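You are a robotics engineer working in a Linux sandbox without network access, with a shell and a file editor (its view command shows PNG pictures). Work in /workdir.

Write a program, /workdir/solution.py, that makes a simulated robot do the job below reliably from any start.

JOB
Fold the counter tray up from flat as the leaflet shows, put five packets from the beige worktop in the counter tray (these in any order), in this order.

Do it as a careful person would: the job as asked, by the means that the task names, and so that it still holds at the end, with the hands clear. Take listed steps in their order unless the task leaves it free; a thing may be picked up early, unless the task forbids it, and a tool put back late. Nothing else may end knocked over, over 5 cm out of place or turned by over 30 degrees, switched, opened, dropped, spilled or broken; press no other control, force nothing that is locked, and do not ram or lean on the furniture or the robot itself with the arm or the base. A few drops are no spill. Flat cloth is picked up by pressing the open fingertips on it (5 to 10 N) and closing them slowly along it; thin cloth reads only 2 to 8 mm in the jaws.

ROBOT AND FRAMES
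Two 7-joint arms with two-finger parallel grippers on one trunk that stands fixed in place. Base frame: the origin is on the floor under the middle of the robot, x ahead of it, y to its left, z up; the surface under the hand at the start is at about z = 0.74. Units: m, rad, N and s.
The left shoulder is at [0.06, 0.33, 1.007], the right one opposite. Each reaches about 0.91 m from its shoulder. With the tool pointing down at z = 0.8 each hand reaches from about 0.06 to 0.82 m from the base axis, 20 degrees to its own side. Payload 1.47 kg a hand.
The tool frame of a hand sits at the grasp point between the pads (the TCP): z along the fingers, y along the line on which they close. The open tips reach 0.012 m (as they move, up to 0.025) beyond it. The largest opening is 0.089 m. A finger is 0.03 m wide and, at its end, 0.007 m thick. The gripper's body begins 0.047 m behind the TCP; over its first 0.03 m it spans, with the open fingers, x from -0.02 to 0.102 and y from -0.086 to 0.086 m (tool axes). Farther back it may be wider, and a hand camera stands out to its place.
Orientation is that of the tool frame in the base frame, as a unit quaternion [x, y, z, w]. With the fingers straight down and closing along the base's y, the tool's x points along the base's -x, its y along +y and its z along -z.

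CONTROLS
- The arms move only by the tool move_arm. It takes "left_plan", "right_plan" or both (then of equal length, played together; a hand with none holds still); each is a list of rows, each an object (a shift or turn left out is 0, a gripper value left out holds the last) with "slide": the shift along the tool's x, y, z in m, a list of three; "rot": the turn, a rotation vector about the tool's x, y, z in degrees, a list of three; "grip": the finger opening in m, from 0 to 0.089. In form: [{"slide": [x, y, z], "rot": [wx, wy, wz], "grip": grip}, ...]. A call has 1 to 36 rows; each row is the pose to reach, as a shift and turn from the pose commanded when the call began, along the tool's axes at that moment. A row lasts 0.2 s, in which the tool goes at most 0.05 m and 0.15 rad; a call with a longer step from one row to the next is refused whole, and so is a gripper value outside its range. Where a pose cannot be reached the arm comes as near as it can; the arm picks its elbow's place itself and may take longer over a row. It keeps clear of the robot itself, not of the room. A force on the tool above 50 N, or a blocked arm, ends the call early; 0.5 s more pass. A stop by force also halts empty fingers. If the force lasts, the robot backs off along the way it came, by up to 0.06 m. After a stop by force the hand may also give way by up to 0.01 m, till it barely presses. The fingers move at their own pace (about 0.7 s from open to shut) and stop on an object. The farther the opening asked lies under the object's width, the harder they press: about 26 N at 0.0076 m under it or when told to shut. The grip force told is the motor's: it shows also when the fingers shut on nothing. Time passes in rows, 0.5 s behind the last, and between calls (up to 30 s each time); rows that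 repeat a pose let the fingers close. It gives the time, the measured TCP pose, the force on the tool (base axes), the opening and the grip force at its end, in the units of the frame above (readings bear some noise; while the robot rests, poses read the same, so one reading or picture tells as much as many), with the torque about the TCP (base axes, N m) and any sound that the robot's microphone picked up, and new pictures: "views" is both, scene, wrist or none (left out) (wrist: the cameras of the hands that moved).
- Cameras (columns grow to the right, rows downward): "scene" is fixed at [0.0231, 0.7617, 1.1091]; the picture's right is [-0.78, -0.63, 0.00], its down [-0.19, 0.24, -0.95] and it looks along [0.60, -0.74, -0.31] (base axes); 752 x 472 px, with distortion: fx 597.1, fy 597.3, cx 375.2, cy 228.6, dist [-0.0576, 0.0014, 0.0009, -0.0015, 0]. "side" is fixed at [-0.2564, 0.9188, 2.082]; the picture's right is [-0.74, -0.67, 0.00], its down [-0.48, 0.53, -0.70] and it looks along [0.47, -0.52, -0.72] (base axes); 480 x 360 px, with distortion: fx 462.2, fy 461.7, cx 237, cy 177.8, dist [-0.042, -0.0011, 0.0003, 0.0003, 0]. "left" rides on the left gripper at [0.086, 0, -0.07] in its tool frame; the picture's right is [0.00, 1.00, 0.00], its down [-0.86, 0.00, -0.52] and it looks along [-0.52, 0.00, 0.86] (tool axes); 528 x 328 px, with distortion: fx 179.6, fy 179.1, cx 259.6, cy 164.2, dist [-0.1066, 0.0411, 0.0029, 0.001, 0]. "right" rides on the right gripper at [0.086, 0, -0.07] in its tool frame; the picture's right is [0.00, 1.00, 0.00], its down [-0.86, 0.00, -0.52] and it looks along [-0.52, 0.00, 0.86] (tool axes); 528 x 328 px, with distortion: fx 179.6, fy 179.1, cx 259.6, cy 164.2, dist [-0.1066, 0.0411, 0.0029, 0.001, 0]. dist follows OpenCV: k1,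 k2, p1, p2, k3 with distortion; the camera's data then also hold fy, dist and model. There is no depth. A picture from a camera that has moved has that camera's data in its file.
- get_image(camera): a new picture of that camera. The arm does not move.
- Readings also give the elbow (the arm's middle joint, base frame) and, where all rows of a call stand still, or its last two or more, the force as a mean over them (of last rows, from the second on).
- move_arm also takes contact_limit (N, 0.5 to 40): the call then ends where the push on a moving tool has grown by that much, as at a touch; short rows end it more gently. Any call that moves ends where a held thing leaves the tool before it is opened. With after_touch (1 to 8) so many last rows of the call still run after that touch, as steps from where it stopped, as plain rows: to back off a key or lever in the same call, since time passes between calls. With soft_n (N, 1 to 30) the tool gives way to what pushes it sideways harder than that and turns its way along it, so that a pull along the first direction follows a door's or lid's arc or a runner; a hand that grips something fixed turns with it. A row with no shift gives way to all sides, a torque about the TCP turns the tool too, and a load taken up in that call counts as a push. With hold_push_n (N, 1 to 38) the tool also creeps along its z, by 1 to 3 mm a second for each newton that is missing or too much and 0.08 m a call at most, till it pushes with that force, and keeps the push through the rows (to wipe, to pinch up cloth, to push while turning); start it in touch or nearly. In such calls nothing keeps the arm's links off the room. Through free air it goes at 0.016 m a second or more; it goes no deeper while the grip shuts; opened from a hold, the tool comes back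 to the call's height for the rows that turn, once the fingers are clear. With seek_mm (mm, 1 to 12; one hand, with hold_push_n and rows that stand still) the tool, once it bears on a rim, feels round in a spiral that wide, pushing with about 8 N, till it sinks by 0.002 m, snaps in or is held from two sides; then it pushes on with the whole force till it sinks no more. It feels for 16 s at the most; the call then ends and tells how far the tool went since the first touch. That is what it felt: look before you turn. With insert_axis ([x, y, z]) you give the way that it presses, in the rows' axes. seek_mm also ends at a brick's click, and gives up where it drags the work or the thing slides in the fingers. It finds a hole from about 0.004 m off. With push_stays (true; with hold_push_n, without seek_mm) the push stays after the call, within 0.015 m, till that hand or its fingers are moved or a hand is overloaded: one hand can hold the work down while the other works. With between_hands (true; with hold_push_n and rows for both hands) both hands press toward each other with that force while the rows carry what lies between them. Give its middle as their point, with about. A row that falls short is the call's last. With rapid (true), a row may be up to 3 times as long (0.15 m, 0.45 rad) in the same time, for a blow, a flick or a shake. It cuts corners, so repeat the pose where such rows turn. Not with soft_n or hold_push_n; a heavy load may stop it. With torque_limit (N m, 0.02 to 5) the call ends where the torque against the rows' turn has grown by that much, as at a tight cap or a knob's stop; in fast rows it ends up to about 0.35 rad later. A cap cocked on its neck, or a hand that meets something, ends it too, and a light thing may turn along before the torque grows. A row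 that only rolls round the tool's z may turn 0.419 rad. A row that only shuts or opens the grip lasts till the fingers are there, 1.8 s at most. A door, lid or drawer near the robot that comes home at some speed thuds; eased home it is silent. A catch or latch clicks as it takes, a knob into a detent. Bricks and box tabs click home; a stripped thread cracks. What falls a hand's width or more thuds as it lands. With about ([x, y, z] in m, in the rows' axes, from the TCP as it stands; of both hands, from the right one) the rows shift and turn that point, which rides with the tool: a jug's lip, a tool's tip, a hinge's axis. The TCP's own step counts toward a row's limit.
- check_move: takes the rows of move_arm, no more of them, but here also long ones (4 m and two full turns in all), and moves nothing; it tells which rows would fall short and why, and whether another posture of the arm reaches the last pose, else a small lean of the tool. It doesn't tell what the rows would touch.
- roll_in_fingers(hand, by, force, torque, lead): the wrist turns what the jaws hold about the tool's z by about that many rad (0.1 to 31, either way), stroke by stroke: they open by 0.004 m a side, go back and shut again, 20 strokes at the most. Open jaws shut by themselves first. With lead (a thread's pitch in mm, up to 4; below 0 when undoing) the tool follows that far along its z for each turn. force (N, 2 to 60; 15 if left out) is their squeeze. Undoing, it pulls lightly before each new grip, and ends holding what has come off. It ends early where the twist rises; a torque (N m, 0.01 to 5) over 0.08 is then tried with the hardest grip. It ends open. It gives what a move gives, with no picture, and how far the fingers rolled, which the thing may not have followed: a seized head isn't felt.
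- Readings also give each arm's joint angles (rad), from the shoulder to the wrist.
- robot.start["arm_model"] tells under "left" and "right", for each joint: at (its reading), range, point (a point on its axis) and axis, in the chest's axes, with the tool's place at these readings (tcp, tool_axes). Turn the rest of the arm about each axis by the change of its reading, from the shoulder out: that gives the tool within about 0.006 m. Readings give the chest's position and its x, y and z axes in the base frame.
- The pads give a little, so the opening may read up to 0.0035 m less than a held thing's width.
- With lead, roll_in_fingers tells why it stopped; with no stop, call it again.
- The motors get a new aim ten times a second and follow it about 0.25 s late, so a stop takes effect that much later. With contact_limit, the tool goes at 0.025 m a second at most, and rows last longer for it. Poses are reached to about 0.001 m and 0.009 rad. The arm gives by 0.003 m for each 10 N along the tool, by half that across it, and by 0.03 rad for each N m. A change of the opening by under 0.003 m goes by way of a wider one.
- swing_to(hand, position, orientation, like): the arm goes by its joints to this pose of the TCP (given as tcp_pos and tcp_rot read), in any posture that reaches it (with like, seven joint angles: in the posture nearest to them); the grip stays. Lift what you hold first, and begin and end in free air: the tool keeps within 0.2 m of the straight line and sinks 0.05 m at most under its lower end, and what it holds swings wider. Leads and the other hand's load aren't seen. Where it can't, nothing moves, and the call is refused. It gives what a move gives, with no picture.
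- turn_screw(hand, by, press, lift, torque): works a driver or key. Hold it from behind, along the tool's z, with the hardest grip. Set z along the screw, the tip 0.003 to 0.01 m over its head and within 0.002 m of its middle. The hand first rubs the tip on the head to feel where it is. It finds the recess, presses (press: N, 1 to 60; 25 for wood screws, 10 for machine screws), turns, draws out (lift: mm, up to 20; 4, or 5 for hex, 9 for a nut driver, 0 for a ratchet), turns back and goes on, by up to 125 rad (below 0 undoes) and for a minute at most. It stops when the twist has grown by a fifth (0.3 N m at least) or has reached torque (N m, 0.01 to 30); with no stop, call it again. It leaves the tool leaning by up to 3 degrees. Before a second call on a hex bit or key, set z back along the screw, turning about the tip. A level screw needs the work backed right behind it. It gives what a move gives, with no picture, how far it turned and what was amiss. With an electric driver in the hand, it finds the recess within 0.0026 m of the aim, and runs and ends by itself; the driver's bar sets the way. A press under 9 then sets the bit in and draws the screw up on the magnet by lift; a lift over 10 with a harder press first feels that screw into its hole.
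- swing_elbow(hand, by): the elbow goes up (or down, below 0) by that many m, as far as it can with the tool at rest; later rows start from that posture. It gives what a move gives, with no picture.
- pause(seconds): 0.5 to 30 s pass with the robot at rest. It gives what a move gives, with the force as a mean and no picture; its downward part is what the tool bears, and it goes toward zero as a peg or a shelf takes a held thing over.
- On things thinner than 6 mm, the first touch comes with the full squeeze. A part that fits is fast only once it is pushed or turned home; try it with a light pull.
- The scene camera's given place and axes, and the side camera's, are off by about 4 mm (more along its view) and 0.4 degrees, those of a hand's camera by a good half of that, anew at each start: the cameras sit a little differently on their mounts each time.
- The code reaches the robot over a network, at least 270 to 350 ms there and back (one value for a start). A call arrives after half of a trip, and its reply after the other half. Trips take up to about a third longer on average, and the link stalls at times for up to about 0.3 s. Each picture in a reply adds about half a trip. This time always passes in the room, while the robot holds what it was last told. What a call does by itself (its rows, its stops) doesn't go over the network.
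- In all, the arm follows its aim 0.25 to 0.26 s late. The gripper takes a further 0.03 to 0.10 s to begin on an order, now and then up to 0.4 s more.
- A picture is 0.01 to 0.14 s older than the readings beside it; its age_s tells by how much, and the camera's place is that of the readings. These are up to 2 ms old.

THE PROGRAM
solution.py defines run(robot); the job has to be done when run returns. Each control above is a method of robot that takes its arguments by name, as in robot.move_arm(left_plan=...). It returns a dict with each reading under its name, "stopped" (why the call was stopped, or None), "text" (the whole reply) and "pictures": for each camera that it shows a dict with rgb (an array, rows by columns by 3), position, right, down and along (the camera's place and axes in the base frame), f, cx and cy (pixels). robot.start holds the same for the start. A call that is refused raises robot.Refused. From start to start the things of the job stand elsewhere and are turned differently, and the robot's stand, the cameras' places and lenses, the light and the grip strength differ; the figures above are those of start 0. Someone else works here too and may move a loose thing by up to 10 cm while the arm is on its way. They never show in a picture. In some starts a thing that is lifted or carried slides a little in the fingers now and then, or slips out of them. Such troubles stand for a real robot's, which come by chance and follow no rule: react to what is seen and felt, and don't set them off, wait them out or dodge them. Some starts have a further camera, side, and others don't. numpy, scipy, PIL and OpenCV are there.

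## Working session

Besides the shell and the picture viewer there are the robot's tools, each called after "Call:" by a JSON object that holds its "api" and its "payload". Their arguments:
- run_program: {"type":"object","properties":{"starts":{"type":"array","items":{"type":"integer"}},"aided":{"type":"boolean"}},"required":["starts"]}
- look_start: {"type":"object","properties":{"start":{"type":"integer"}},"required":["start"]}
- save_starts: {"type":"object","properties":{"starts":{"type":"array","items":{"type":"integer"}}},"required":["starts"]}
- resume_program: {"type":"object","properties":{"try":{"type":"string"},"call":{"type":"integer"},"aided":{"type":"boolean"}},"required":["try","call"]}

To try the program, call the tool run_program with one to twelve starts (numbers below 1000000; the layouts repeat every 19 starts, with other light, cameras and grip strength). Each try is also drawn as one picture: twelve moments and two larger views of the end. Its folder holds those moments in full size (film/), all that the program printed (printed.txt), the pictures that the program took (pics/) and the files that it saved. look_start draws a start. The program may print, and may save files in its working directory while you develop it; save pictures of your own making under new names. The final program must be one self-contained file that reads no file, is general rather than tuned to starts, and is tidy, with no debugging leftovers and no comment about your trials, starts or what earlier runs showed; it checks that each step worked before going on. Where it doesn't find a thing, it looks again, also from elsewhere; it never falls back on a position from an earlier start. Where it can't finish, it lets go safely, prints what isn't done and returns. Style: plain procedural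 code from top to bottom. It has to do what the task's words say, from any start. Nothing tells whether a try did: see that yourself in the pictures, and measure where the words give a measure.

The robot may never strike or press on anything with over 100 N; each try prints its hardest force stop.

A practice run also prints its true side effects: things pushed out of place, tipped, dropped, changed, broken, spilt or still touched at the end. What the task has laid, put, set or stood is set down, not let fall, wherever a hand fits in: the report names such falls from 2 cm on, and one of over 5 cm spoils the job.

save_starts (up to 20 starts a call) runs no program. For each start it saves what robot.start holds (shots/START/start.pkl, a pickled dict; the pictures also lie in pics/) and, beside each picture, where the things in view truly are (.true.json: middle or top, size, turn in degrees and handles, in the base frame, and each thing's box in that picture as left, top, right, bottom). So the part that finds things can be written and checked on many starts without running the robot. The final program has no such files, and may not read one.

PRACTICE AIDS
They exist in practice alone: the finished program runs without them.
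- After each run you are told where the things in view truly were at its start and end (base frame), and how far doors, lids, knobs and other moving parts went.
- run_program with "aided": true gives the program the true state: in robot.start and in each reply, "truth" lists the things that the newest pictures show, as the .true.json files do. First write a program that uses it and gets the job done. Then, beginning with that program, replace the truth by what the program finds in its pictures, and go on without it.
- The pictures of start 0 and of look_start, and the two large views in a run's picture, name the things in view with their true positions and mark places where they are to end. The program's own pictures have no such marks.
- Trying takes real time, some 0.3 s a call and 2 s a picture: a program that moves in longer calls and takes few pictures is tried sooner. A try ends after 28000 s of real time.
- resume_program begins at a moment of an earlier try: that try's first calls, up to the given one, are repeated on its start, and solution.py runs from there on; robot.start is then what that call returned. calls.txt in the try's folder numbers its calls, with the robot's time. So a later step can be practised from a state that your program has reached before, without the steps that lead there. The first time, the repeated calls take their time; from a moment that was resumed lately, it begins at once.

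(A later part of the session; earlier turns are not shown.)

```bash
cd /workdir; cat src/2_vision.py; cat tmp/vt.py
```

```text
# ---------------------------------------------------------------- seeing

def camera_of(view, mount=None):
    """The place and axes of a picture's camera, with the error of its mount taken out."""
    mount = state["mount"][view["name"]] if mount is None else mount
    return view["position"] + mount[:3] @ view["axes"], Rotation.from_rotvec(mount[3:]).as_matrix() @ view["axes"]


def project(view, points, mount=None):
    position, camera_axes = camera_of(view, mount)
    p = (np.asarray(points) - position) @ camera_axes.T
    return p[..., :2] / np.maximum(p[..., 2:], 0.005) * view["focus"] + view["centre"]


def sample(image, pixels):
    """Values of an image at these pixels; 0 outside it."""
    flat = np.clip(pixels, -10, 2000).astype(np.float32).reshape(-1, pixels.shape[-2], 2)
    parts = [cv2.remap(image, flat[i:i + 30000], None, cv2.INTER_LINEAR) for i in range(0, len(flat), 30000)]
    return np.concatenate(parts).reshape(pixels.shape[:-1])


def worktop_grid(step, x=(0.2, 1.0), y=(-0.75, 0.75)):
    X, Y = np.meshgrid(np.arange(x[0], x[1], step), np.arange(y[0], y[1], step), indexing="ij")
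    return np.stack([X, Y, np.full_like(X, state["table"])], axis=-1)


def make_view(name, picture):
    """A picture without its distortion, and how much each pixel is bare worktop, coloured or yellow."""
    focus = np.array([picture["f"], picture.get("fy", picture["f"])])
    centre = np.array([picture["cx"], picture["cy"]])
    K = np.array([[focus[0], 0, centre[0]], [0, focus[1], centre[1]], [0, 0, 1]])
    rgb = cv2.undistort(np.ascontiguousarray(picture["rgb"]), K, np.array(picture.get("dist", np.zeros(5)), float))
    rgb = cv2.GaussianBlur(rgb.astype(np.float32), (0, 0), 0.6)
    if name in HANDS:
        rgb[int(centre[1] + 0.62 * focus[1]):] = 0
    view = dict(name=name, focus=focus, centre=centre, position=np.array(picture["position"], float),
                axes=np.array([picture["right"], picture["down"], picture["along"]], float), bright=rgb[..., 1])
    logs = np.log(rgb + 4)
    a, b = logs[..., 0] - logs[..., 1], logs[..., 1] - logs[..., 2]
    if name not in state["beige"]:
        pixels = project(view, worktop_grid(0.01, (0.42, 0.75), (-0.45, 0.45)))
        A, B, G = (sample(m, pixels) for m in (a, b, rgb[..., 1]))
        pale = (G > 70) & (np.abs(A - 0.1) < 0.15) & (np.abs(B - 0.22) < 0.17)
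        if pale.sum() > 100:
            state["beige"][name] = np.median(A[pale]), np.median(B[pale])
    a0, b0 = state["beige"].get(name, (0.1, 0.2))
    a, b, lit = a - a0, b - b0, rgb[..., 0] > 35
    view["colour"] = (np.clip(np.maximum(a / 0.78, b / 1.25), 0, 1) * lit).astype(np.float32)
    view["yellow"] = (np.clip(np.maximum(b / 0.9, (a - 0.95) / 0.3 * (b > 0.05)), 0, 1) * lit).astype(np.float32)
    view["table"] = ((np.abs(a - 0.03) < 0.13) & (b > -0.085) & (b < 0.25) & (rgb[..., 1] > 45)).astype(np.float32)
    return view


def outlines(view, parts):
    """For each convex part, its points and the order of those that bound it in the picture."""
    eye = camera_of(view)[0]
    found = []
    for points in parts:
        if len(points) < 10:
            normal = unit(np.cross(points[1] - points[0], points[2] - points[1]))
            shift = normal * np.sign(normal @ (eye - points[0])) * CARD / 2
        else:
            shift = np.zeros(3)
        pixels = np.clip(project(view, points + shift), -5000, 5000)
        found.append((shift, pixels, cv2.convexHull(pixels.astype(np.float32), returnPoints=False).ravel()))
    return found


def silhouette(view, parts):
    mask = np.zeros(view["table"].shape, np.uint8)
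    for _, pixels, order in outlines(view, parts):
        cv2.fillConvexPoly(mask, np.round(pixels[order] * 8).astype(np.int32), 1, shift=3)
    return mask.astype(np.float32)


def edge_matches(view, parts, reach, hidden):
    """Points on the silhouette of the parts, each with the nearest place where colour meets bare worktop."""
    rows, first = [], 0
    for points, (shift, pixels, order) in zip(parts, outlines(view, parts)):
        for i, j in zip(order, np.roll(order, -1)):
            along = pixels[j] - pixels[i]
            count = int(min(np.linalg.norm(along) / 3, 100))
            if count:
                normal = unit([along[1], -along[0]])
                rows += [(first + i, first + j, (k + 0.5) / count, *normal, *shift) for k in range(count)]
        first += len(points)
    rows = np.array(rows).reshape(-1, 8)
    ends, share, normal, shift = rows[:, :2].astype(int), rows[:, 2:3], rows[:, 3:5], rows[:, 5:]
    points = np.vstack(parts)
    at = project(view, points[ends[:, 0]] * (1 - share) + points[ends[:, 1]] * share + shift)
    if not len(at):
        return None
    offsets = np.arange(-reach, reach + 0.1, 0.5)
    line = at[:, None] + normal[:, None] * offsets[:, None]
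    colour = sample(view["colour"], line)
    edge = (colour[:, :-1] >= 0.36) & (colour[:, 1:] < 0.36)
    edge &= sample(view["table"], line + 3 * normal[:, None])[:, :-1] > 0.5
    edge &= sample(view["colour"], line - 2 * normal[:, None])[:, :-1] > 0.5
    k = np.argmin(np.where(edge, np.abs(offsets[:-1]), 99), axis=1)
    n = np.arange(len(k))
    offset = offsets[k] + 0.5 * (colour[n, k] - 0.36) / np.maximum(colour[n, k] - colour[n, k + 1], 1e-3)
    outside = (at + 2.5 * normal)[None]
    seen = (sample(silhouette(view, parts), outside)[0] < 0.3) & (sample(hidden, outside)[0] < 0.3)
    keep = seen & edge.any(axis=1)
    clear = seen & (sample(np.maximum(view["table"], view["colour"]), outside)[0] > 0.5)
    return dict(ends=ends[keep], share=share[keep], normal=normal[keep], shift=shift[keep],
                goal=(at + normal * offset[:, None])[keep], clear=clear.sum())


def fit_outline(views, shape, guess, spread, others=(), reaches=(8, 5, 3, 3), mounts=False):
    """Refine the numbers of a shape, and on request the cameras' mounts, till its outline lies on the pictures' edges.

    Gives the numbers, their standard errors and the share of the outline in plain sight that lies on an edge.
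    """
    names = sorted({view["name"] for view in views}) if mounts else []
    size = len(guess)
    prior = np.concatenate([guess] + [np.zeros(6) for _ in names])
    spread = np.concatenate([spread] + [[0.0025] * 3 + [0.004] * 3 for _ in names])
    values = np.concatenate([guess] + [state["mount"][name] for name in names])
    hidden = [cv2.dilate(silhouette(view, others), np.ones((5, 5))) for view in views]
    for reach in reaches:
        matches = [(view, edge_matches(view, shape(values[:size]), reach, mask)) for view, mask in zip(views, hidden)]
        matches = [(view, m) for view, m in matches if m is not None]
        if sum(len(m["goal"]) for _, m in matches) < 8:
            return values[:size], spread[:size], 0.0

        def misfit(x):
            points = np.vstack(shape(x[:size]))
            errors = []
            for view, m in matches:
                mount = x[size + 6 * names.index(view["name"]):][:6] if mounts else None
                p = points[m["ends"][:, 0]] * (1 - m["share"]) + points[m["ends"][:, 1]] * m["share"] + m["shift"]
                errors.append(((project(view, p, mount) - m["goal"]) * m["normal"]).sum(axis=1))
            return np.concatenate(errors)

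        error = misfit(values)
        slope = np.column_stack([(misfit(values + 1e-3 * d) - error) / 1e-3 for d in np.diag(spread)])
        step = np.zeros(len(values))
        for _ in range(5):
            weight = 0.25 / (1 + ((error + slope @ step) / (reach / 4)) ** 2)
            normal = slope.T @ (slope * weight[:, None]) + np.eye(len(values))
            step = -np.linalg.solve(normal, slope.T @ (weight * error) + (values - prior) / spread)
        values = values + step * spread
        for i, name in enumerate(names):
            state["mount"][name] = values[size + 6 * i:size + 6 * i + 6]
    share = (np.abs(error + slope @ step) < 1.5).sum() / max(sum(m["clear"] for _, m in matches), 1)
    return values[:size], (np.sqrt(np.diag(np.linalg.inv(normal))) * spread)[:size], share


def score_places(views, maps, places, inside, around):
    """How well each place shows colour at the points inside and bare worktop at the points around."""
    points = np.vstack([inside, around]).astype(np.float32)
    signs = np.r_[np.full(len(inside), 1 / len(inside)), np.full(len(around), -1 / len(around))]
    scores = np.zeros(len(places))
    for i in range(0, len(places), 4000):
        x, y, yaw = (places[i:i + 4000, k, None] for k in range(3))
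        c, s = np.cos(yaw), np.sin(yaw)
        u, v, z = points.T
        world = np.stack([x - s * u + c * v, y + c * u + s * v, state["table"] + z + 0 * x], axis=-1)
        for view, image in zip(views, maps):
            scores[i:i + 4000] += sample(image, project(view, world)) @ signs
    return scores / len(views)


def place_grid(middle, reach, step):
    lines = [m + np.arange(-round(r / s), round(r / s) + 1) * s for m, r, s in zip(middle, reach, step)]
    return np.stack(np.meshgrid(*lines, indexing="ij"), axis=-1).reshape(-1, 3)


def tray_parts(place, folds):
    return [in_base(place, panel) for panel in tray_panels(folds)]


def packet_parts(places):
    return [in_base(place, packet_hull()) for place in places]


def search_tray(views, middle, reach):
    """The best place for the tray, as it is folded now, within that reach of a middle."""
    panels = tray_panels(state["folds"])
    inside = np.vstack([0.85 * p + 0.15 * p.mean(axis=0) for p in panels] + [0.5 * panels[0]])
    plan = np.zeros((80, 140), np.uint8)
    for panel in panels:
        cv2.fillConvexPoly(plan, np.round(panel[:, :2] / 0.005 + (70, 40)).astype(np.int32), 1)
    rim = cv2.findContours(cv2.dilate(plan, np.ones((9, 9))), cv2.RETR_EXTERNAL, cv2.CHAIN_APPROX_NONE)[0][0][::6, 0]
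    around = np.column_stack([(rim - (70, 40)) * 0.005, np.zeros(len(rim))])
    maps = [cv2.GaussianBlur(view["colour"] * (1 - view["yellow"]) - view["table"], (0, 0), 2) for view in views]
    for step in ((0.02, 0.02, 0.1), (0.005, 0.005, 0.025)):
        places = place_grid(middle, reach, step)
        middle, reach = places[np.argmax(score_places(views, maps, places, inside, around))], step
    return middle


def fit_tray(views, place, free=(), mounts=False):
    """The tray's place and the angles of the creases named in free; None if the pictures don't bear them out."""
    def shape(x):
        return tray_parts(x[:3], {**state["folds"], **dict(zip(free, x[3:]))})

    guess = np.r_[place, [state["folds"][name] for name in free]]
    spread = np.r_[0.02, 0.02, 0.1, [15.0] * len(free)]
    x, error, share = fit_outline(views, shape, guess, spread, packet_parts(state["packets"]), (12, 8, 5, 3, 3), mounts)
    if share < 0.6 or max(error[:2]) > 0.002 or error[2] > 0.012:
        return None
    return x[:3], dict(zip(free, x[3:]))


def find_packets(views, middle, reach, most):
    """Places of the packets on the worktop within that reach of a middle, the plainest first."""
    tray = tray_parts(state["tray"], state["folds"])
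    maps = []
    for view in views:
        masked = cv2.dilate(silhouette(view, tray), np.ones((3, 3)))
        maps.append(cv2.GaussianBlur((np.maximum(view["yellow"], 0.5 * view["colour"]) - view["table"]) * (1 - masked), (0, 0), 1))
    inside = np.array([(u, v, 0.02) for u in (-0.03, -0.015, 0, 0.015, 0.03) for v in (-0.015, 0, 0.015)] + [(0, 0, 0.035)])
    around = np.array([(u, v, 0.02) for u in (-0.03, 0, 0.03) for v in (-0.032, 0.032)] + [(u, v, 0.02) for u in (-0.048, 0.048) for v in (-0.012, 0.012)])
    spots = place_grid((*middle, 0), (*reach, 0), (0.008, 0.008, 1))
    pixels = [project(view, np.column_stack([spots[:, :2], np.full(len(spots), state["table"] + 0.02)])[:, None]) for view in views]
    yellow = [sample(cv2.GaussianBlur(view["yellow"], (0, 0), 3) * (image > 0), p)[:, 0] for view, image, p in zip(views, maps, pixels)]
    spots = spots[np.max(yellow, axis=0) > 0.15]
    places = (spots[:, None] + np.arange(-6, 6)[:, None] * (0, 0, np.pi / 12)).reshape(-1, 3)
    scores = np.array([score_places([view], [image], places, inside, around) for view, image in zip(views, maps)])
    scores = scores.max(axis=0) + np.minimum(scores.min(axis=0), 0) + 0.3 * scores.mean(axis=0) if len(places) else scores[0]
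    found = []
    while len(found) < most and len(places) and scores.max() > 1.0:
        found.append(places[np.argmax(scores)])
        _, u, v = axes(found[-1])
        offset = places[:, :2] - found[-1][:2]
        scores[(offset @ u[:2] / 0.062) ** 2 + (offset @ v[:2] / 0.038) ** 2 < 1] = 0
    for i, place in enumerate(found):
        others = tray + packet_parts(found[:i] + found[i + 1:])
        found[i] = fit_outline(views, lambda x: packet_parts([x]), place, (0.01, 0.01, 0.3), others, (5, 4, 3))[0]
    return found

import sys,json,glob,pickle,time
exec(open('src/1_head.py').read()+open('src/2_vision.py').read())
np.set_printoptions(precision=1,suppress=True,linewidth=200)
def flat():
    f={('wall',s):0.0 for s in (1,-1)}; f.update({('ear',s,e):0.0 for s in (1,-1) for e in (1,-1)}); f.update({(n,e):0.0 for n in ('outer','top','inner') for e in (1,-1)}); return f
def wrap(a): return (a+np.pi/2)%np.pi-np.pi/2
def truth(s):
    T={};P={}
    for f in glob.glob(f'shots/{s}/pics/*.true.json'):
        for t in json.load(open(f))['things']:
            if t['name']=='packet': P[tuple(t['centre'])]=t
            else: T[t['name']]=t
    pl=lambda t:np.array([t['centre'][0],t['centre'][1],wrap(np.radians(t['yaw']-90))])
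    return pl(T['counter tray']),[pl(p) for p in P.values()]
def err(a,b): return np.r_[(a[:2]-b[:2])*1000,np.degrees(wrap(a[2]-b[2]))]
if __name__=='__main__':
  for s in range(19):
    st=pickle.load(open(f'shots/{s}/start.pkl','rb'))
    state.update(table=0.74,mount={n:np.zeros(6) for n in ('left','right','scene','side')},beige={},folds=flat(),packets=[])
    t0=time.time()
    views=[make_view(n,st['pictures'][n]) for n in HANDS]
    T,P=truth(s)
    p=search_tray(views,(0.58,0,0),(0.2,0.3,1.5)); t1=time.time()
    r=fit_tray(views,p); t2=time.time()
    state['tray']=r[0] if r else p
    pk=find_packets(views,(0.58,0),(0.32,0.65),7); t3=time.time()
    e=[min((err(q,t) for t in P),key=lambda e:np.hypot(*e[:2])) for q in pk]
    print(s,err(p,T),err(r[0],T) if r else None,'%.1f %.1f %.1f'%(t1-t0,t2-t1,t3-t2),len(pk),*[np.round(x).astype(int) for x in e])
```

```bash
cd /workdir; cat dev/lib.py
```

```text
import numpy as np, cv2
from scipy.spatial.transform import Rotation as Rot
np.set_printoptions(precision=4, suppress=True, linewidth=200)
S = {}
_LOG = open('log.txt', 'w')
_DATA = open('data.txt', 'w')
def log(*a):
    print(*a, file=_LOG, flush=True)
HANDS = ('left', 'right')
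UP = np.array([0., 0., 1.])

def unit(v):
    v = np.asarray(v, float); return v / np.linalg.norm(v)
def turn(axis, deg):
    return Rot.from_rotvec(unit(axis) * np.radians(deg)).as_matrix()
def measured(h):
    r = S['r']
    return np.array(r[h + '_tcp_pos']), Rot.from_quat(r[h + '_tcp_rot']).as_matrix()
def force(h):
    return np.array(S['r'][h + '_contact_force'])
def begin(robot):
    S['robot'] = robot; S['r'] = robot.start; S['truth'] = {}; S['packets'] = []
    for h in HANDS:
        S[h] = measured(h) + (min(0.089, robot.start[h + '_finger_gap']),)
    note(robot.start)
def note(r):
    if r.get('truth'):
        tr = r['truth']
        if isinstance(tr, dict): tr = tr.get('things', tr)
        S['packets'] = [t for t in tr if t['name'] == 'packet']
        S['seen'] = set()
        for t in tr:
            S['truth'][t['name']] = t; S['seen'].add(t['name'])
def angles():
    return ' '.join('%s=%s' % (''.join(w[0] for w in n.split()[2:]), t['now']) for n, t in sorted(S['truth'].items()) if 'now' in t and n in S['seen'] and abs(t['now']) > 0.25) + ' tray %s %s tilt %s' % (S['truth']['counter tray']['centre'], S['truth']['counter tray']['yaw'], S['truth']['counter tray']['tilt'])
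def between(a, b, t):
    w = Rot.from_matrix(a[1].T @ b[1]).as_rotvec()
    return (a[0] + t * (b[0] - a[0]), a[1] @ Rot.from_rotvec(w * t).as_matrix(), a[2] + t * (b[2] - a[2]))
def steps(a, b, step, rstep=0.14):
    ang = Rot.from_matrix(a[1].T @ b[1]).magnitude()
    return max(1, int(np.ceil(max(np.linalg.norm(b[0] - a[0]) / step, ang / rstep))))
def move(left=None, right=None, step=0.04, views='none', say=None, **kw):
    ways = {h: w for h, w in (('left', left), ('right', right)) if w is not None}
    ways = {h: ([w] if isinstance(w, tuple) else list(w)) for h, w in ways.items()}
    n = max(len(w) for w in ways.values())
    for h in ways:
        ways[h] = [S[h]] + ways[h] + [ways[h][-1]] * (n - len(ways[h]))
    path = {h: [] for h in ways}
    for i in range(n):
        k = max(steps(w[i], w[i + 1], step) for w in ways.values())
        for h, w in ways.items():
            path[h] += [between(w[i], w[i + 1], (j + 1) / k) for j in range(k)]
    total = len(next(iter(path.values())))
    for i in range(0, total, 36):
        plans = {}
        for h in ways:
            p0, R0, _ = S[h]
            plans[h + '_plan'] = [{'slide': (R0.T @ (p - p0)).tolist(), 'rot': np.degrees(Rot.from_matrix(R0.T @ R).as_rotvec()).tolist(), 'grip': float(np.clip(g, 0, 0.089))} for p, R, g in path[h][i:i + 36]]
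            prev = S[h][2]
            for row in plans[h + '_plan']:
                if abs(row['grip'] - prev) < 1e-6: del row['grip']
                else: prev = row['grip']
        last = i + 36 >= total
        r = S['robot'].move_arm(views=views if last else 'none', **plans, **kw)
        S['r'] = r; note(r)
        for h in ways:
            rows = [S[h]] + path[h][i:i + 36]
            S[h] = rows[-1]
            why = r['stopped'] or ''
            if False:
                S['whys'].add(why[-60:]); log('   WHY', why)
            if "on the row's line" in why:
                k = int(why.split('row ')[1].split()[0])
                a, b = rows[k - 1], rows[k]
                d = b[0] - a[0]
                t = (measured(h)[0] - a[0]) @ d / max(d @ d, 1e-12)
                S[h] = (a[0] + d * t,) + between(a, b, np.clip(t, 0, 1))[1:2] + (b[2],)
            elif why or 'hold_push_n' in kw or 'soft_n' in kw:
                S[h] = measured(h) + (S[h][2],)
        if not r['stopped'] and 'hold_push_n' not in kw:
            for h in ways: print(h, *S[h][0], *Rot.from_matrix(S[h][1]).as_quat(), *r[h + '_tcp_pos'], *r[h + '_tcp_rot'], *r[h + '_contact_force'], *r[h + '_torque'], *r[h + '_joint angles'], file=_DATA, flush=True)
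        if 'out of reach' in r['text'] and S.get('strict', True):
            log('REACH', say, extra(r)); raise SystemExit
        if r['stopped']: break
    if say is not None:
        log('[%s] t=%.1f' % (say, r['time']), ' | '.join('%s p %s err %s f %s tq %s gap %.4f/%.0f' % (h[0], measured(h)[0], np.round((measured(h)[0] - path[h][-1][0]) * 1000, 1), force(h), r[h + '_torque'], r[h + '_finger_gap'], r[h + '_gripper_force']) for h in ways), (r['stopped'] or '').replace('the force on the tool changed by as much as was asked','TOUCH').split(';')[0][:150], extra(r))
        if views != 'none' and r.get('truth'): log('     ', angles())
    return r
def extra(r):
    keys = ('time', 'left_', 'right_', 'chest')
    return ' / '.join(l for l in r['text'].split('\n') if not l.startswith(keys) and 'joints allow' not in l and not l.startswith(('stopped in', 'stops so far')))[:400]
def down(xdir):
    x = unit([xdir[0], xdir[1], 0]); z = -UP
    return np.column_stack([x, np.cross(z, x), z])
def frame(z, x):
    z = unit(z); x = unit(np.asarray(x) - z * np.dot(x, z))
    return np.column_stack([x, np.cross(z, x), z])
def look(cam='scene', say=''):
    r = S['robot'].get_image(camera=cam); note(r)
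    if r.get('truth'): log('  look', say, angles())
    return r['pictures'][cam]
def tray_truth():
    t = S['truth']['counter tray']
    a = np.radians(t['yaw']); u = np.array([np.cos(a), np.sin(a), 0])
    if u[1] < 0: u = -u
    v = np.array([u[1], -u[0], 0])   # u to the robot's left, v away from the robot
    c = np.array([t['centre'][0], t['centre'][1], 0.74])
    return c, u, v

def tip(g):
    return float(np.sqrt(0.0549 ** 2 - (g / 2 - 0.0093) ** 2) - 0.0297)
def heading(h, R):
    """Unwrapped direction of the tool's x: 0 is away from the robot, positive is toward the other hand."""
    s = -1 if h == 'left' else 1
    a = s * np.degrees(np.arctan2(R[1, 0], R[0, 0]))
    return a + 360 if a < -140 else a
def spin_way(h, goal, n=4):
    p0, R0, g0 = S[h]; p1, R1, g1 = goal
    s = -1 if h == 'left' else 1
    d = s * (heading(h, R1) - heading(h, R0))
    rest = Rot.from_matrix(R1 @ (turn(UP, d) @ R0).T).as_rotvec()
    return [(p0 + (p1 - p0) * t, Rot.from_rotvec(rest * t).as_matrix() @ turn(UP, d * t) @ R0, g0 + (g1 - g0) * t) for t in np.arange(1, n + 1) / n]
def meanforce(h, sec=1.0):
    r = S['robot'].pause(seconds=sec); S['r'] = r
    return force(h)

def at_tip(p, R, g):
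    return (p - R[:, 2] * tip(g), R, g)
sg = {'left': 1, 'right': -1}
def both(f, **kw):
    return move(left=f('left'), right=f('right'), **kw)

JOINT_GIVE = np.array([0.75, 1.75, 1.3, 0.75, 4.4, 4.4, 7.0]) / 1000
def jacobian(h):
    m = S['robot'].start['arm_model'][h]; q = S['r'][h + '_joint angles']
    R = np.eye(3); t = np.zeros(3); pts = []; axs = []
    for i in range(7):
        p = R @ np.array(m['point'][i]) + t; a = unit(R @ np.array(m['axis'][i]))
        pts.append(p); axs.append(a)
        Q = Rot.from_rotvec(a * (q[i] - m['at'][i])).as_matrix()
        R = Q @ R; t = Q @ (t - p) + p
    tcp = R @ np.array(m['tcp']) + t
    return np.vstack([np.cross(axs, tcp - np.array(pts)).T, np.array(axs).T])
def braced(h, pose, F, at):
    """The pose to ask for so that the hand stands at pose while the force F acts on it at the point at."""
    J = jacobian(h)
    d = J @ (JOINT_GIVE * (J.T @ np.r_[F, np.cross(at - pose[0], F)]))
    return (pose[0] - d[:3], Rot.from_rotvec(-d[3:]).as_matrix() @ pose[1], pose[2])
L = 0.0535
def pad_pose(q, out, lean, g, x, side=0):
    """Pose whose outer pad ends at q; the hand leans outward by lean degrees and toward x by side."""
    a = np.radians(lean)
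    z = -UP * np.cos(a) - out * np.sin(a); yo = out * np.cos(a) - UP * np.sin(a)
    T = turn(np.cross(UP, x), side)
    return (q - T @ (yo * g / 2 + z * tip(g)), T @ frame(z, x), g)
def moment(th):
    return 0.0235 * min(th, 0.36 * th + 7.7)
def lean_frame(x, out, lean, side):
    a = np.radians(lean)
    return turn(np.cross(UP, x), side) @ frame(-UP * np.cos(a) - out * np.sin(a), x)
def touch(h, pose, depth=0.012):
    move(**{h: (pose[0] - UP * depth, pose[1], pose[2])}, step=0.002, contact_limit=3)
    return measured(h)[0][2]
def hold(hh, q, V=20, R=None):
    R = S[hh][1] if R is None else R
    H0 = (q - R[:, 2] * tip(0), R, 0.0)
    move(**{hh: spin_way(hh, (H0[0] + UP * 0.1, R, 0), 3) + [(H0[0] + UP * 0.004, R, 0)]})
    move(**{hh: [H0] * 8}, hold_push_n=V, push_stays=True, say='hold')
    return H0
def unhold(hh, H0):
    move(**{hh: [H0, (H0[0] + UP * 0.12, H0[1], 0)]})
def flap(to, ph, r=0.0494):
    """Point on the inner wall, r from its hinge, as (along, up), and the wall's direction."""
    d = lambda a: np.array([np.cos(np.radians(a)), np.sin(np.radians(a))])
    return np.array([0.153, 0.0015]) + 0.0532 * d(to) + 0.007 * d(to + ph / 2) + r * d(to + ph), d(to + ph)
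```

```bash
cd /workdir; for f in e8 e10 e11 e14 e16 e18; do echo "#### $f"; cat dev/$f.py; done; cat dev/last.sh dev/l2.sh
```

```text
#### e8

def walls():
    return [S['truth'][n]['now'] for n in ('counter tray front wall', 'counter tray back wall') if n in S['truth']]
def run(robot):
    begin(robot)
    c, u, v = tray_truth()
    back = 'left' if v[1] > 0 else 'right'
    out = {h: v if h == back else -v for h in HANDS}
    g = 0.054
    dz = {h: 0.0 for h in HANDS}
    def P(h, r, z, lean, gg=g, F=0, V=0, side=6):
        q = c + out[h] * (r - F * 0.00013) + UP * (z + dz[h])
        return braced(h, pad_pose(q, out[h], lean, gg, u * sg[h], side), out[h] * F + UP * V, q)
    both(lambda h: spin_way(h, (c + u * 0.2 * sg[h] + out[h] * 0.08 + UP * 0.17, down(u * sg[h]), g), 6))
    both(lambda h: [P(h, 0.14, 0.10, 4.5), P(h, 0.136, 0.006, 4.5)])
    for h in HANDS:
        move(**{h: P(h, 0.136, -0.006, 4.5)}, step=0.002, contact_limit=3)
        m = measured(h); dz[h] = m[0][2] - P(h, 0.136, 0.0, 4.5)[0][2]; log('dz', dz[h])
        move(**{h: P(h, 0.136, 0.0005, 4.5)})
    both(lambda h: [P(h, 0.13, 0, 4.5, V=2), P(h, 0.13, 0, 3.5, F=12, V=2), P(h, 0.13, 0, 3, F=22, V=2)], step=0.006, say='squeeze')
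    def arc(h, th, lean, F, gg=g, low=0.0, side=6):
        a = np.radians(th)
        V = max(0, F * np.tan(a) - moment(th) / L / np.cos(a))
        return P(h, 0.0765 + L * np.cos(a), L * np.sin(a) - low, lean, gg, F, V, side)
    both(lambda h: [arc(h, 4, 0, 28), arc(h, 8, -3, 32), arc(h, 14, -3, 31, 0.058), arc(h, 21, -2, 28, 0.062), arc(h, 28, 0, 25, 0.062)], say='28', views='scene')
    both(lambda h: [arc(h, 18, 0, 14, 0.066), arc(h, 10, 0, 3, 0.066), P(h, 0.14, 0.012, 4, 0.066), P(h, 0.14, 0.04, 4, 0.066)], say='release', views='both')
    c, u, v = tray_truth(); out = {h: v if h == back else -v for h in HANDS}
    g = 0.05
    both(lambda h: [P(h, 0.14, 0.04, 10, g), P(h, 0.138, 0.001, 12, g), P(h, 0.13, 0.001, 12, g)], say='again')
    both(lambda h: [arc(h, 10, 12, 8, g, 0.008), arc(h, 15, 12, 20, g, 0.008), arc(h, 25, 12, 23, g, 0.008), arc(h, 35, 12, 20, g, 0.008)], say='35', views='scene')
    both(lambda h: [arc(h, 50, 13, 18, g, 0.008, 10), arc(h, 65, 15, 17, g, 0.008, 14)], say='65', views='both')
    both(lambda h: [P(h, 0.11, 0.035, 12, 0.056, side=14), P(h, 0.135, 0.03, 8, 0.056, side=14), P(h, 0.14, 0.09, 8, 0.056, side=14)], say='release', views='both')
#### e10

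def fold_wall(side, hp, hh, top=165, dwell=0):
    look()
    c, u, v = tray_truth(); out = v * side
    Rh = lean_frame(u * sg[hh], out, 0, 22)
    qh = c + u * sg[hh] * 0.025 - out * 0.005 + UP * 0.003
    H0 = (qh - Rh[:, 2] * tip(0) - Rh[:, 0] * 0.015, Rh, 0.0)
    cp = c + u * sg[hp] * 0.015
    def H(F=0, V=30):
        return braced(hh, H0, UP * V - out * F, qh)
    def T(r, z, lean, sd, F=0, V=0):
        q = cp + out * r + UP * z
        R = lean_frame(u * sg[hp], out, lean, sd)
        yo = R[:, 1] * np.sign(R[:, 1] @ out)
        return braced(hp, (q + yo * 0.007 - R[:, 2] * tip(0), R, 0), out * F + UP * V, q), H(F * 0.6)
    def push(th, lean, sd):
        a = np.radians(th)
        if th < 70: return T(0.0765 + L * np.cos(a), L * np.sin(a) - 0.011 - th / 70 * 0.002, lean, sd, 12, -3)
        return T(0.0765 + 0.042 * np.cos(a) + 0.0015 * np.sin(a), 0.0015 + 0.042 * np.sin(a) - 0.0015 * np.cos(a) + 0.015 * np.sin(np.radians(sd)), lean, sd, 10 * np.sin(a), -10 * np.cos(a))
    def go(rows, **kw):
        move(**{hp: [r[0] for r in rows]}, **kw)
    move(**{hh: [(H0[0] + UP * 0.1, Rh, 0), (H0[0] + UP * 0.005, Rh, 0)], hp: [T(0.145, 0.1, 8, 0)[0], T(0.142, 0.004, 8, 0)[0]]})
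    move(**{hh: [H(0, 0), H(1, 15), H(4)]}, step=0.006, say='hold')
    go([T(0.132, 0.004, 8, 0), push(20, 8, 0), push(35, 8, 3), push(50, 9, 6), push(65, 10, 9)], say='65', views='scene')
    go([push(80, 11, 12), push(95, 12, 14), push(110, 13, 15), push(125, 14, 16)], say='125', views='scene')
    for V in top:
        go([T(0.0765 - 0.033, 0.034, 14, 16, 5, V)], say='V%d' % V, views='scene', step=0.005)
    if dwell:
        meanforce(hp, dwell); log('dwell', force(hp)); look()
    go([push(th, 14, 16) for th in (125, 110, 90, 75)] + [T(0.11, 0.05, 8, 12), T(0.11, 0.1, 8, 12)], say='back', views='both')
    move(**{hh: [H(0, 0), (H0[0] + UP * 0.1, Rh, 0)]}, say='up')
def run(robot):
    begin(robot)
    look()
    c, u, v = tray_truth()
    both(lambda h: (c + u * 0.15 * sg[h] + UP * 0.17, down(u * sg[h]), 0))
    b, f = ('left', 'right') if v[1] > 0 else ('right', 'left')
    fold_wall(1, b, f, top=(12, 25, 40))
    both(lambda h: (c + u * 0.15 * sg[h] + UP * 0.17, down(u * sg[h]), 0))
    fold_wall(-1, f, b, top=(12, 22), dwell=20)
    both(lambda h: (c + u * 0.15 * sg[h] + UP * 0.17, down(u * sg[h]), 0), views='both', say='end')
#### e11

def fold_wall(side, hp, hh, top=165, dwell=0):
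    look()
    c, u, v = tray_truth(); out = v * side
    Rh = lean_frame(u * sg[hh], out, 0, 22)
    qh = c + u * sg[hh] * 0.025 - out * 0.005 + UP * 0.003
    H0 = (qh - Rh[:, 2] * tip(0) - Rh[:, 0] * 0.015, Rh, 0.0)
    cp = c + u * sg[hp] * 0.015
    def H(F=0, V=30):
        return braced(hh, H0, UP * V - out * F, qh)
    def T(r, z, lean, sd, F=0, V=0):
        q = cp + out * r + UP * z
        R = lean_frame(u * sg[hp], out, lean, sd)
        yo = R[:, 1] * np.sign(R[:, 1] @ out)
        return braced(hp, (q + yo * 0.007 - R[:, 2] * tip(0), R, 0), out * F + UP * V, q), H(F * 0.6)
    def push(th, lean, sd):
        a = np.radians(th)
        if th < 70: return T(0.0765 + L * np.cos(a), L * np.sin(a) - 0.011 - th / 70 * 0.002, lean, sd, 12, -3)
        return T(0.0765 + 0.042 * np.cos(a) + 0.0015 * np.sin(a), 0.0015 + 0.042 * np.sin(a) - 0.0015 * np.cos(a) + 0.015 * np.sin(np.radians(sd)), lean, sd, 10 * np.sin(a), -10 * np.cos(a))
    def go(rows, **kw):
        move(**{hp: [r[0] for r in rows]}, **kw)
    move(**{hh: [(H0[0] + UP * 0.1, Rh, 0), (H0[0] + UP * 0.005, Rh, 0)], hp: [T(0.145, 0.1, 8, 0)[0], T(0.142, 0.004, 8, 0)[0]]})
    move(**{hh: [H(0, 0), H(1, 15), H(4)]}, step=0.006, say='hold')
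    go([T(0.132, 0.004, 8, 0), push(20, 8, 0), push(35, 8, 3), push(50, 9, 6), push(65, 10, 9)], say='65', views='scene')
    go([push(80, 11, 12), push(95, 12, 14), push(110, 13, 15), push(125, 14, 16)], say='125', views='scene')
    for V in top:
        go([T(0.0765 - 0.033, 0.034, 14, 16, 5, V)], say='V%d' % V, views='scene', step=0.005)
    if dwell:
        [meanforce(hp, 30) for _ in range(dwell // 30)]; log('dwell', force(hp)); look()
    go([push(th, 14, 16) for th in (125, 110, 90, 75)] + [T(0.11, 0.05, 8, 12), T(0.11, 0.1, 8, 12)], say='back', views='both')
    move(**{hh: [H(0, 0), (H0[0] + UP * 0.1, Rh, 0)]}, say='up')

def hold(hh, q, V=20, x=None):
    R = S[hh][1] if x is None else down(x)
    H0 = (q - R[:, 2] * tip(0), R, 0.0)
    move(**{hh: [(H0[0] + UP * 0.09, R, 0), (H0[0] + UP * 0.004, R, 0)]})
    move(**{hh: [H0, braced(hh, H0, UP * V, q)]}, step=0.006, say='hold')
    return H0
def unhold(hh, H0):
    move(**{hh: [H0, (H0[0] + UP * 0.12, H0[1], 0)]})
def fold_ear(hp, side, top, dwell=0, tw=82):
    c, u, v = tray_truth(); out = v * side; end = u * sg[hp]
    R = down(end)
    pivot = c + end * 0.15 + out * (0.0765 + 0.04 * np.cos(np.radians(tw)))
    def E(th, F=0, z=0.025, extra=0):
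        a = np.radians(th)
        e = end * np.cos(a) - out * np.sin(a); n = end * np.sin(a) + out * np.cos(a)
        h = 0.015 * abs(n @ R[:, 0]) + 0.009 * abs(n @ R[:, 1]) + 0.0015 + extra
        q = pivot + e * 0.04 + n * h + UP * z
        return braced(hp, (q + UP * tip(0), R, 0), n * F, q)
    move(**{hp: [E(-10, 0, 0.10, 0.012), E(-10, 0, 0.025, 0.012)]})
    move(**{hp: [E(th, 2) for th in range(0, 91, 15)]}, say='ear90', views='scene')
    move(**{hp: [E(th, 2) for th in np.linspace(105, top, 4)]}, say='eartop', views='both')
    if dwell: meanforce(hp, dwell); log('dwell', force(hp))
    move(**{hp: [E(th) for th in np.linspace(top, 72, 6)] + [E(72, 0, 0.10)]}, say='earback', views='both')
def run(robot):
    begin(robot)
    look()
    c, u, v = tray_truth()
    fold_wall(1, 'left', 'right', top=(12, 25), dwell=60)
    both(lambda h: (c + u * 0.15 * sg[h] + UP * 0.17, down(u * sg[h]), 0), views='both')
    c, u, v = tray_truth()
    H0 = hold('right', c - u * 0.1 + UP * 0.003)
    fold_ear('left', 1, 150); fold_ear('left', -1, 160)
    unhold('right', H0)
    H0 = hold('left', c + u * 0.1 + UP * 0.003)
    fold_ear('right', 1, 150, 5); fold_ear('right', -1, 140, 20)
    unhold('left', H0)
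    both(lambda h: (c + u * 0.15 * sg[h] + UP * 0.17, down(u * sg[h]), 0), views='both', say='end')
#### e14

def run(robot):
    begin(robot)
    look()
    c, u, v = tray_truth()
    out = {h: u * sg[h] for h in HANDS}
    g = 0.06; dz = {h: 0.0 for h in HANDS}
    def P(h, r, z, lean, gg=g, F=0, V=0):
        q = c + out[h] * (r - F * 0.00013) + UP * (z + dz[h])
        return braced(h, pad_pose(q, out[h], lean, gg, v), out[h] * F + UP * V, q)
    def where():
        for hp in HANDS:
            p, R = measured(hp); gg = S['r'][hp + '_finger_gap']
            yo = R[:, 1] * np.sign(R[:, 1] @ out[hp])
            a, b = p + R[:, 2] * tip(gg) + yo * gg / 2 - c, p + R[:, 2] * tip(gg) - yo * gg / 2 - c
            log('      outer %.4f %.4f inner z %.4f lean %.1f F %.1f V %.1f' % (a @ out[hp], a[2], b[2], np.degrees(np.arcsin(-R[:, 2] @ out[hp])), force(hp) @ out[hp], force(hp)[2]))
    both(lambda h: spin_way(h, P(h, 0.275, 0.12, 5), 3) + [P(h, 0.271, 0.005, 5)])
    for h in HANDS:
        dz[h] = touch(h, S[h]) - P(h, 0.271, 0, 5)[0][2]; log('dz', dz[h])
        move(**{h: P(h, 0.271, 0.0003, 5)})
    both(lambda h: [P(h, 0.271, 0, 5, V=3), P(h, 0.2625, 0, 5, F=2, V=3), P(h, 0.2625, 0, 5, F=14, V=3)], step=0.004, say='squeeze'); where()
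    def arc(h, th, lean, F, gg=g):
        a = np.radians(th); L = 0.052
        V = max(0, F * np.tan(a) - 0.5 * moment(th / 1.5) / L / np.cos(a))
        return P(h, 0.2625 - L + L * np.cos(a), L * np.sin(a), lean, gg, F, V)
    both(lambda h: [arc(h, 5, 2, 16), arc(h, 10, 0, 17), arc(h, 15, 0, 17)], say='15', views='scene'); where()
    both(lambda h: [arc(h, 20, 0, 16), arc(h, 25, 0, 15)], say='25', views='scene'); where()
    both(lambda h: [arc(h, 30, 0, 14), arc(h, 35, 0, 13)], say='35', views='scene'); where()
    both(lambda h: [arc(h, 40, 0, 12), arc(h, 45, 0, 11)], say='45', views='scene'); where()
    both(lambda h: [arc(h, 30, 0, 6), arc(h, 15, 0, 2), P(h, 0.272, 0.012, 4, 0.066), P(h, 0.275, 0.08, 4, 0.066)], say='release', views='both')
#### e16

def roll_end(hp, hh):
    c, u, v = tray_truth(); out = u * sg[hp]
    def where():
        p, R = measured(hp); gg = S['r'][hp + '_finger_gap']
        yo = R[:, 1] * np.sign(R[:, 1] @ out)
        a, b = p + R[:, 2] * tip(gg) + yo * gg / 2 - c, p + R[:, 2] * tip(gg) - yo * gg / 2 - c
        log('      outer %.4f %.4f inner %.4f %.4f F %.1f V %.1f hold %s' % (a @ out, a[2], b @ out, b[2], force(hp) @ out, force(hp)[2], force(hh)))
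    def T(r, z, lean, gg, F=0, V=0, finger=1):
        "finger 1: the outer one, -1: the inner one; its pad-side tip edge at r, z"
        q = c + out * r + UP * z
        R = lean_frame(v, out, lean, 0); yo = R[:, 1] * np.sign(R[:, 1] @ out)
        return braced(hp, (q - finger * yo * gg / 2 - R[:, 2] * tip(gg), R, gg), out * F + UP * V, q)
    def B(to, ph, lean, over=0.012, N=4, gg=0.06, finger=1):
        e, d = flap(to, ph); a = np.radians(lean)
        if to + ph < 90 - lean: d = np.array([np.sin(a), np.cos(a)])
        n = np.array([d[1], -d[0]])
        k = e - d * over + n * 0.0015
        return T(k[0], max(k[1], 0.001 + 0.007 * np.sin(a)), lean, gg, N * n[0], N * n[1], finger)
    move(**{hp: [T(0.275, 0.08, 8, 0.06), T(0.27, 0.002, 8, 0.06)]})
    H0 = hold(hh, c - out * 0.1 + UP * 0.003, 22, lean_frame(-out, v, 0, 5))
    look(); c, u, v = tray_truth(); out = u * sg[hp]
    move(**{hp: [B(0, 14, 12, N=5), B(2, 24, 20, N=7), B(10, 28, 22, N=6), B(20, 30, 25)]}, say='B20', views='scene', step=0.005); where()
    move(**{hp: [B(30, 33, 25), B(40, 36, 25), B(50, 39, 25)]}, say='B50', views='scene', step=0.008); where()
    move(**{hp: [B(60, 43, 20), B(70, 48, 20), B(80, 54, 15), B(88, 60, 10)]}, say='B88', views='both', step=0.012); where()
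    move(**{hp: [B(90, 75, 7), B(90, 94, 5)]}, say='B90/94', views='both', step=0.008); where()
    move(**{hp: [B(90, 94, 4, gg=x) for x in np.linspace(0.054, 0, 10)]}, say='shut', views='both'); where()
    move(**{hp: [B(90, 94, -3, gg=x, finger=-1) for x in np.linspace(0.006, 0.054, 9)]}, say='open', views='both'); where()
    def Z(d, h, back=0.0):
        "straddle: outer pad at the outer wall, inner pad d in from the inner hinge, tips h under the top"
        return T(0.1445 - d, 0.056 - h, 0, d + 0.010 + back, 0, 2 if h < 0.04 else 0, -1)
    move(**{hp: [Z(0.034, 0.008, 0.008), Z(0.034, 0.016, 0.003), Z(0.032, 0.03), Z(0.03, 0.048)]}, step=0.004, say='Z48', views='both'); where()
    move(**{hp: [Z(0.024, 0.050), Z(0.018, 0.050)]}, step=0.004, say='Z18', views='both'); where()
    move(**{hp: [Z(0.012, 0.050), Z(0.006, 0.050), Z(0.0, 0.050)]}, step=0.004, say='Z0', views='both'); where()
    move(**{hp: [(S[hp][0], S[hp][1], 0.0)]}, say='pinch', views='both'); where()
    move(**{hp: [(S[hp][0], S[hp][1], 0.03)]}, say='open', views='both'); where()
    move(**{hp: [(S[hp][0] + UP * 0.1, S[hp][1], 0.03)]}, say='up', views='both'); where()
def run(robot):
    begin(robot)
    look()
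    roll_end('left', 'right')
#### e18

def roll_end(hp, hh):
    c, u, v = tray_truth(); out = u * sg[hp]
    def where():
        p, R = measured(hp); gg = S['r'][hp + '_finger_gap']
        yo = R[:, 1] * np.sign(R[:, 1] @ out)
        a, b = p + R[:, 2] * tip(gg) + yo * gg / 2 - c, p + R[:, 2] * tip(gg) - yo * gg / 2 - c
        log('      outer %.4f %.4f inner %.4f %.4f F %.1f V %.1f hold %s' % (a @ out, a[2], b @ out, b[2], force(hp) @ out, force(hp)[2], force(hh)))
    def T(r, z, lean, gg, F=0, V=0, finger=1):
        "finger 1: the outer one, -1: the inner one; its pad-side tip edge at r, z"
        q = c + out * r + UP * z
        R = lean_frame(v, out, lean, 0); yo = R[:, 1] * np.sign(R[:, 1] @ out)
        return braced(hp, (q - finger * yo * gg / 2 - R[:, 2] * tip(gg), R, gg), out * F + UP * V, q)
    def B(to, ph, lean, over=0.012, N=4, gg=0.06, finger=1):
        e, d = flap(to, ph); a = np.radians(lean)
        if to + ph < 90 - lean: d = np.array([np.sin(a), np.cos(a)])
        n = np.array([d[1], -d[0]])
        k = e - d * over + n * 0.0015
        return T(k[0], max(k[1], 0.001 + 0.007 * np.sin(a)), lean, gg, N * n[0], N * n[1], finger)
    move(**{hp: [T(0.275, 0.08, 8, 0.06), T(0.27, 0.002, 8, 0.06)]})
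    H0 = hold(hh, c - out * 0.1 + UP * 0.003, 22, lean_frame(-out, v, 0, 5))
    look(); c, u, v = tray_truth(); out = u * sg[hp]
    move(**{hp: [B(0, 14, 12, N=5), B(2, 24, 20, N=7), B(10, 28, 22, N=6), B(20, 30, 25)]}, say='B20', views='scene', step=0.005); where()
    move(**{hp: [B(30, 33, 25), B(40, 36, 25), B(50, 39, 25)]}, say='B50', views='scene', step=0.008); where()
    move(**{hp: [B(60, 43, 20), B(70, 48, 20), B(80, 54, 15), B(88, 60, 10)]}, say='B88', views='scene', step=0.012); where()
    move(**{hp: [B(90, 75, 7), B(90, 94, 5)]}, say='B90/94', views='scene', step=0.008); where()
    move(**{hp: [B(90, 94, 4, gg=x) for x in np.linspace(0.054, 0, 10)]}, say='shut', views='scene'); where()
    move(**{hp: [B(90, 94, -3, gg=x, finger=-1) for x in np.linspace(0.006, 0.054, 9)]}, say='open', views='scene'); where()
    def Z(d, h, back=0.0):
        "straddle: outer pad at the outer wall, inner pad d in from the inner hinge, tips h under the top"
        return T(0.1445 - d, 0.056 - h, 0, d + 0.010 + back, 0, 2 if h < 0.04 else 0, -1)
    move(**{hp: [Z(0.034, 0.008, 0.008), Z(0.034, 0.016, 0.003), Z(0.032, 0.03), Z(0.03, 0.048)]}, step=0.004, say='Z48', views='scene'); where()
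    move(**{hp: [Z(0.024, 0.050), Z(0.018, 0.050)]}, step=0.004, say='Z18', views='scene'); where()
    move(**{hp: [Z(0.012, 0.050), Z(0.006, 0.050), Z(0.0, 0.050)]}, step=0.004, say='Z0', views='scene'); where()
    move(**{hp: [(S[hp][0], S[hp][1], 0.0)]}, say='pinch', views='scene'); where()
    move(**{hp: [(S[hp][0], S[hp][1], 0.03)]}, say='open', views='scene'); where()
    move(**{hp: [(S[hp][0] + UP * 0.1, S[hp][1], 0.03)]}, say='up', views='scene'); where()
    seat(hp)
    unhold(hh, H0)
def seat(hp):
    c, u, v = tray_truth(); out = u * sg[hp]
    R = down(v)
    def Q(z): return (c + out * 0.147 + UP * (z + tip(0)), R, 0)
    move(**{hp: [Q(0.085), Q(0.085), Q(0.085), Q(0.064)]})
    for z in (0.054, 0.050, 0.046):
        r = move(**{hp: [Q(z)]}, step=0.003, say='seat', views='both'); log('   z', measured(hp)[0][2] - 0.74 - tip(0), force(hp), [k for k in r if 'sound' in k or 'hear' in k])
    meanforce(hp, 10)
    move(**{hp: [Q(0.12)]}, say='seated', views='both')
def run(robot):
    begin(robot)
    look()
    seat('left')
    move(right=(S['right'][0] + UP * 0.12, S['right'][1], 0))
    c, u, v = tray_truth()
    move(right=spin_way('right', (c - u * 0.24 + UP * 0.14, down(v), 0.06), 4))
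    roll_end('right', 'left')
    both(lambda h: spin_way(h, (c + u * 0.15 * sg[h] + UP * 0.17, down(u * sg[h]), 0.06)), views='both', say='end')
d=$(ls -d /workdir/runs/* | tail -${1:-1} | head -1); echo $d; cat $d/log.txt | sed -E 's/ tq \[[^]]*\]//g; s/ p \[[^]]*\]//g; s/\[ +/[/g; s/  +/ /g' | cut -c1-${2:-260}; tail -5 $d/printed.txt
sh /workdir/dev/last.sh | sed -E 's/ tilt.*//; s/ err \[[^]]*\] f \[[^]]*\]//g; s/ hold \[.*//' | sed -E "${1:-s/zzz//}" | paste -sd' ' | sed -E 's/ \[([A-Za-z][^ ]*\]|[0-9]+\])/\n[\1/g; s/  +/ /g'
```

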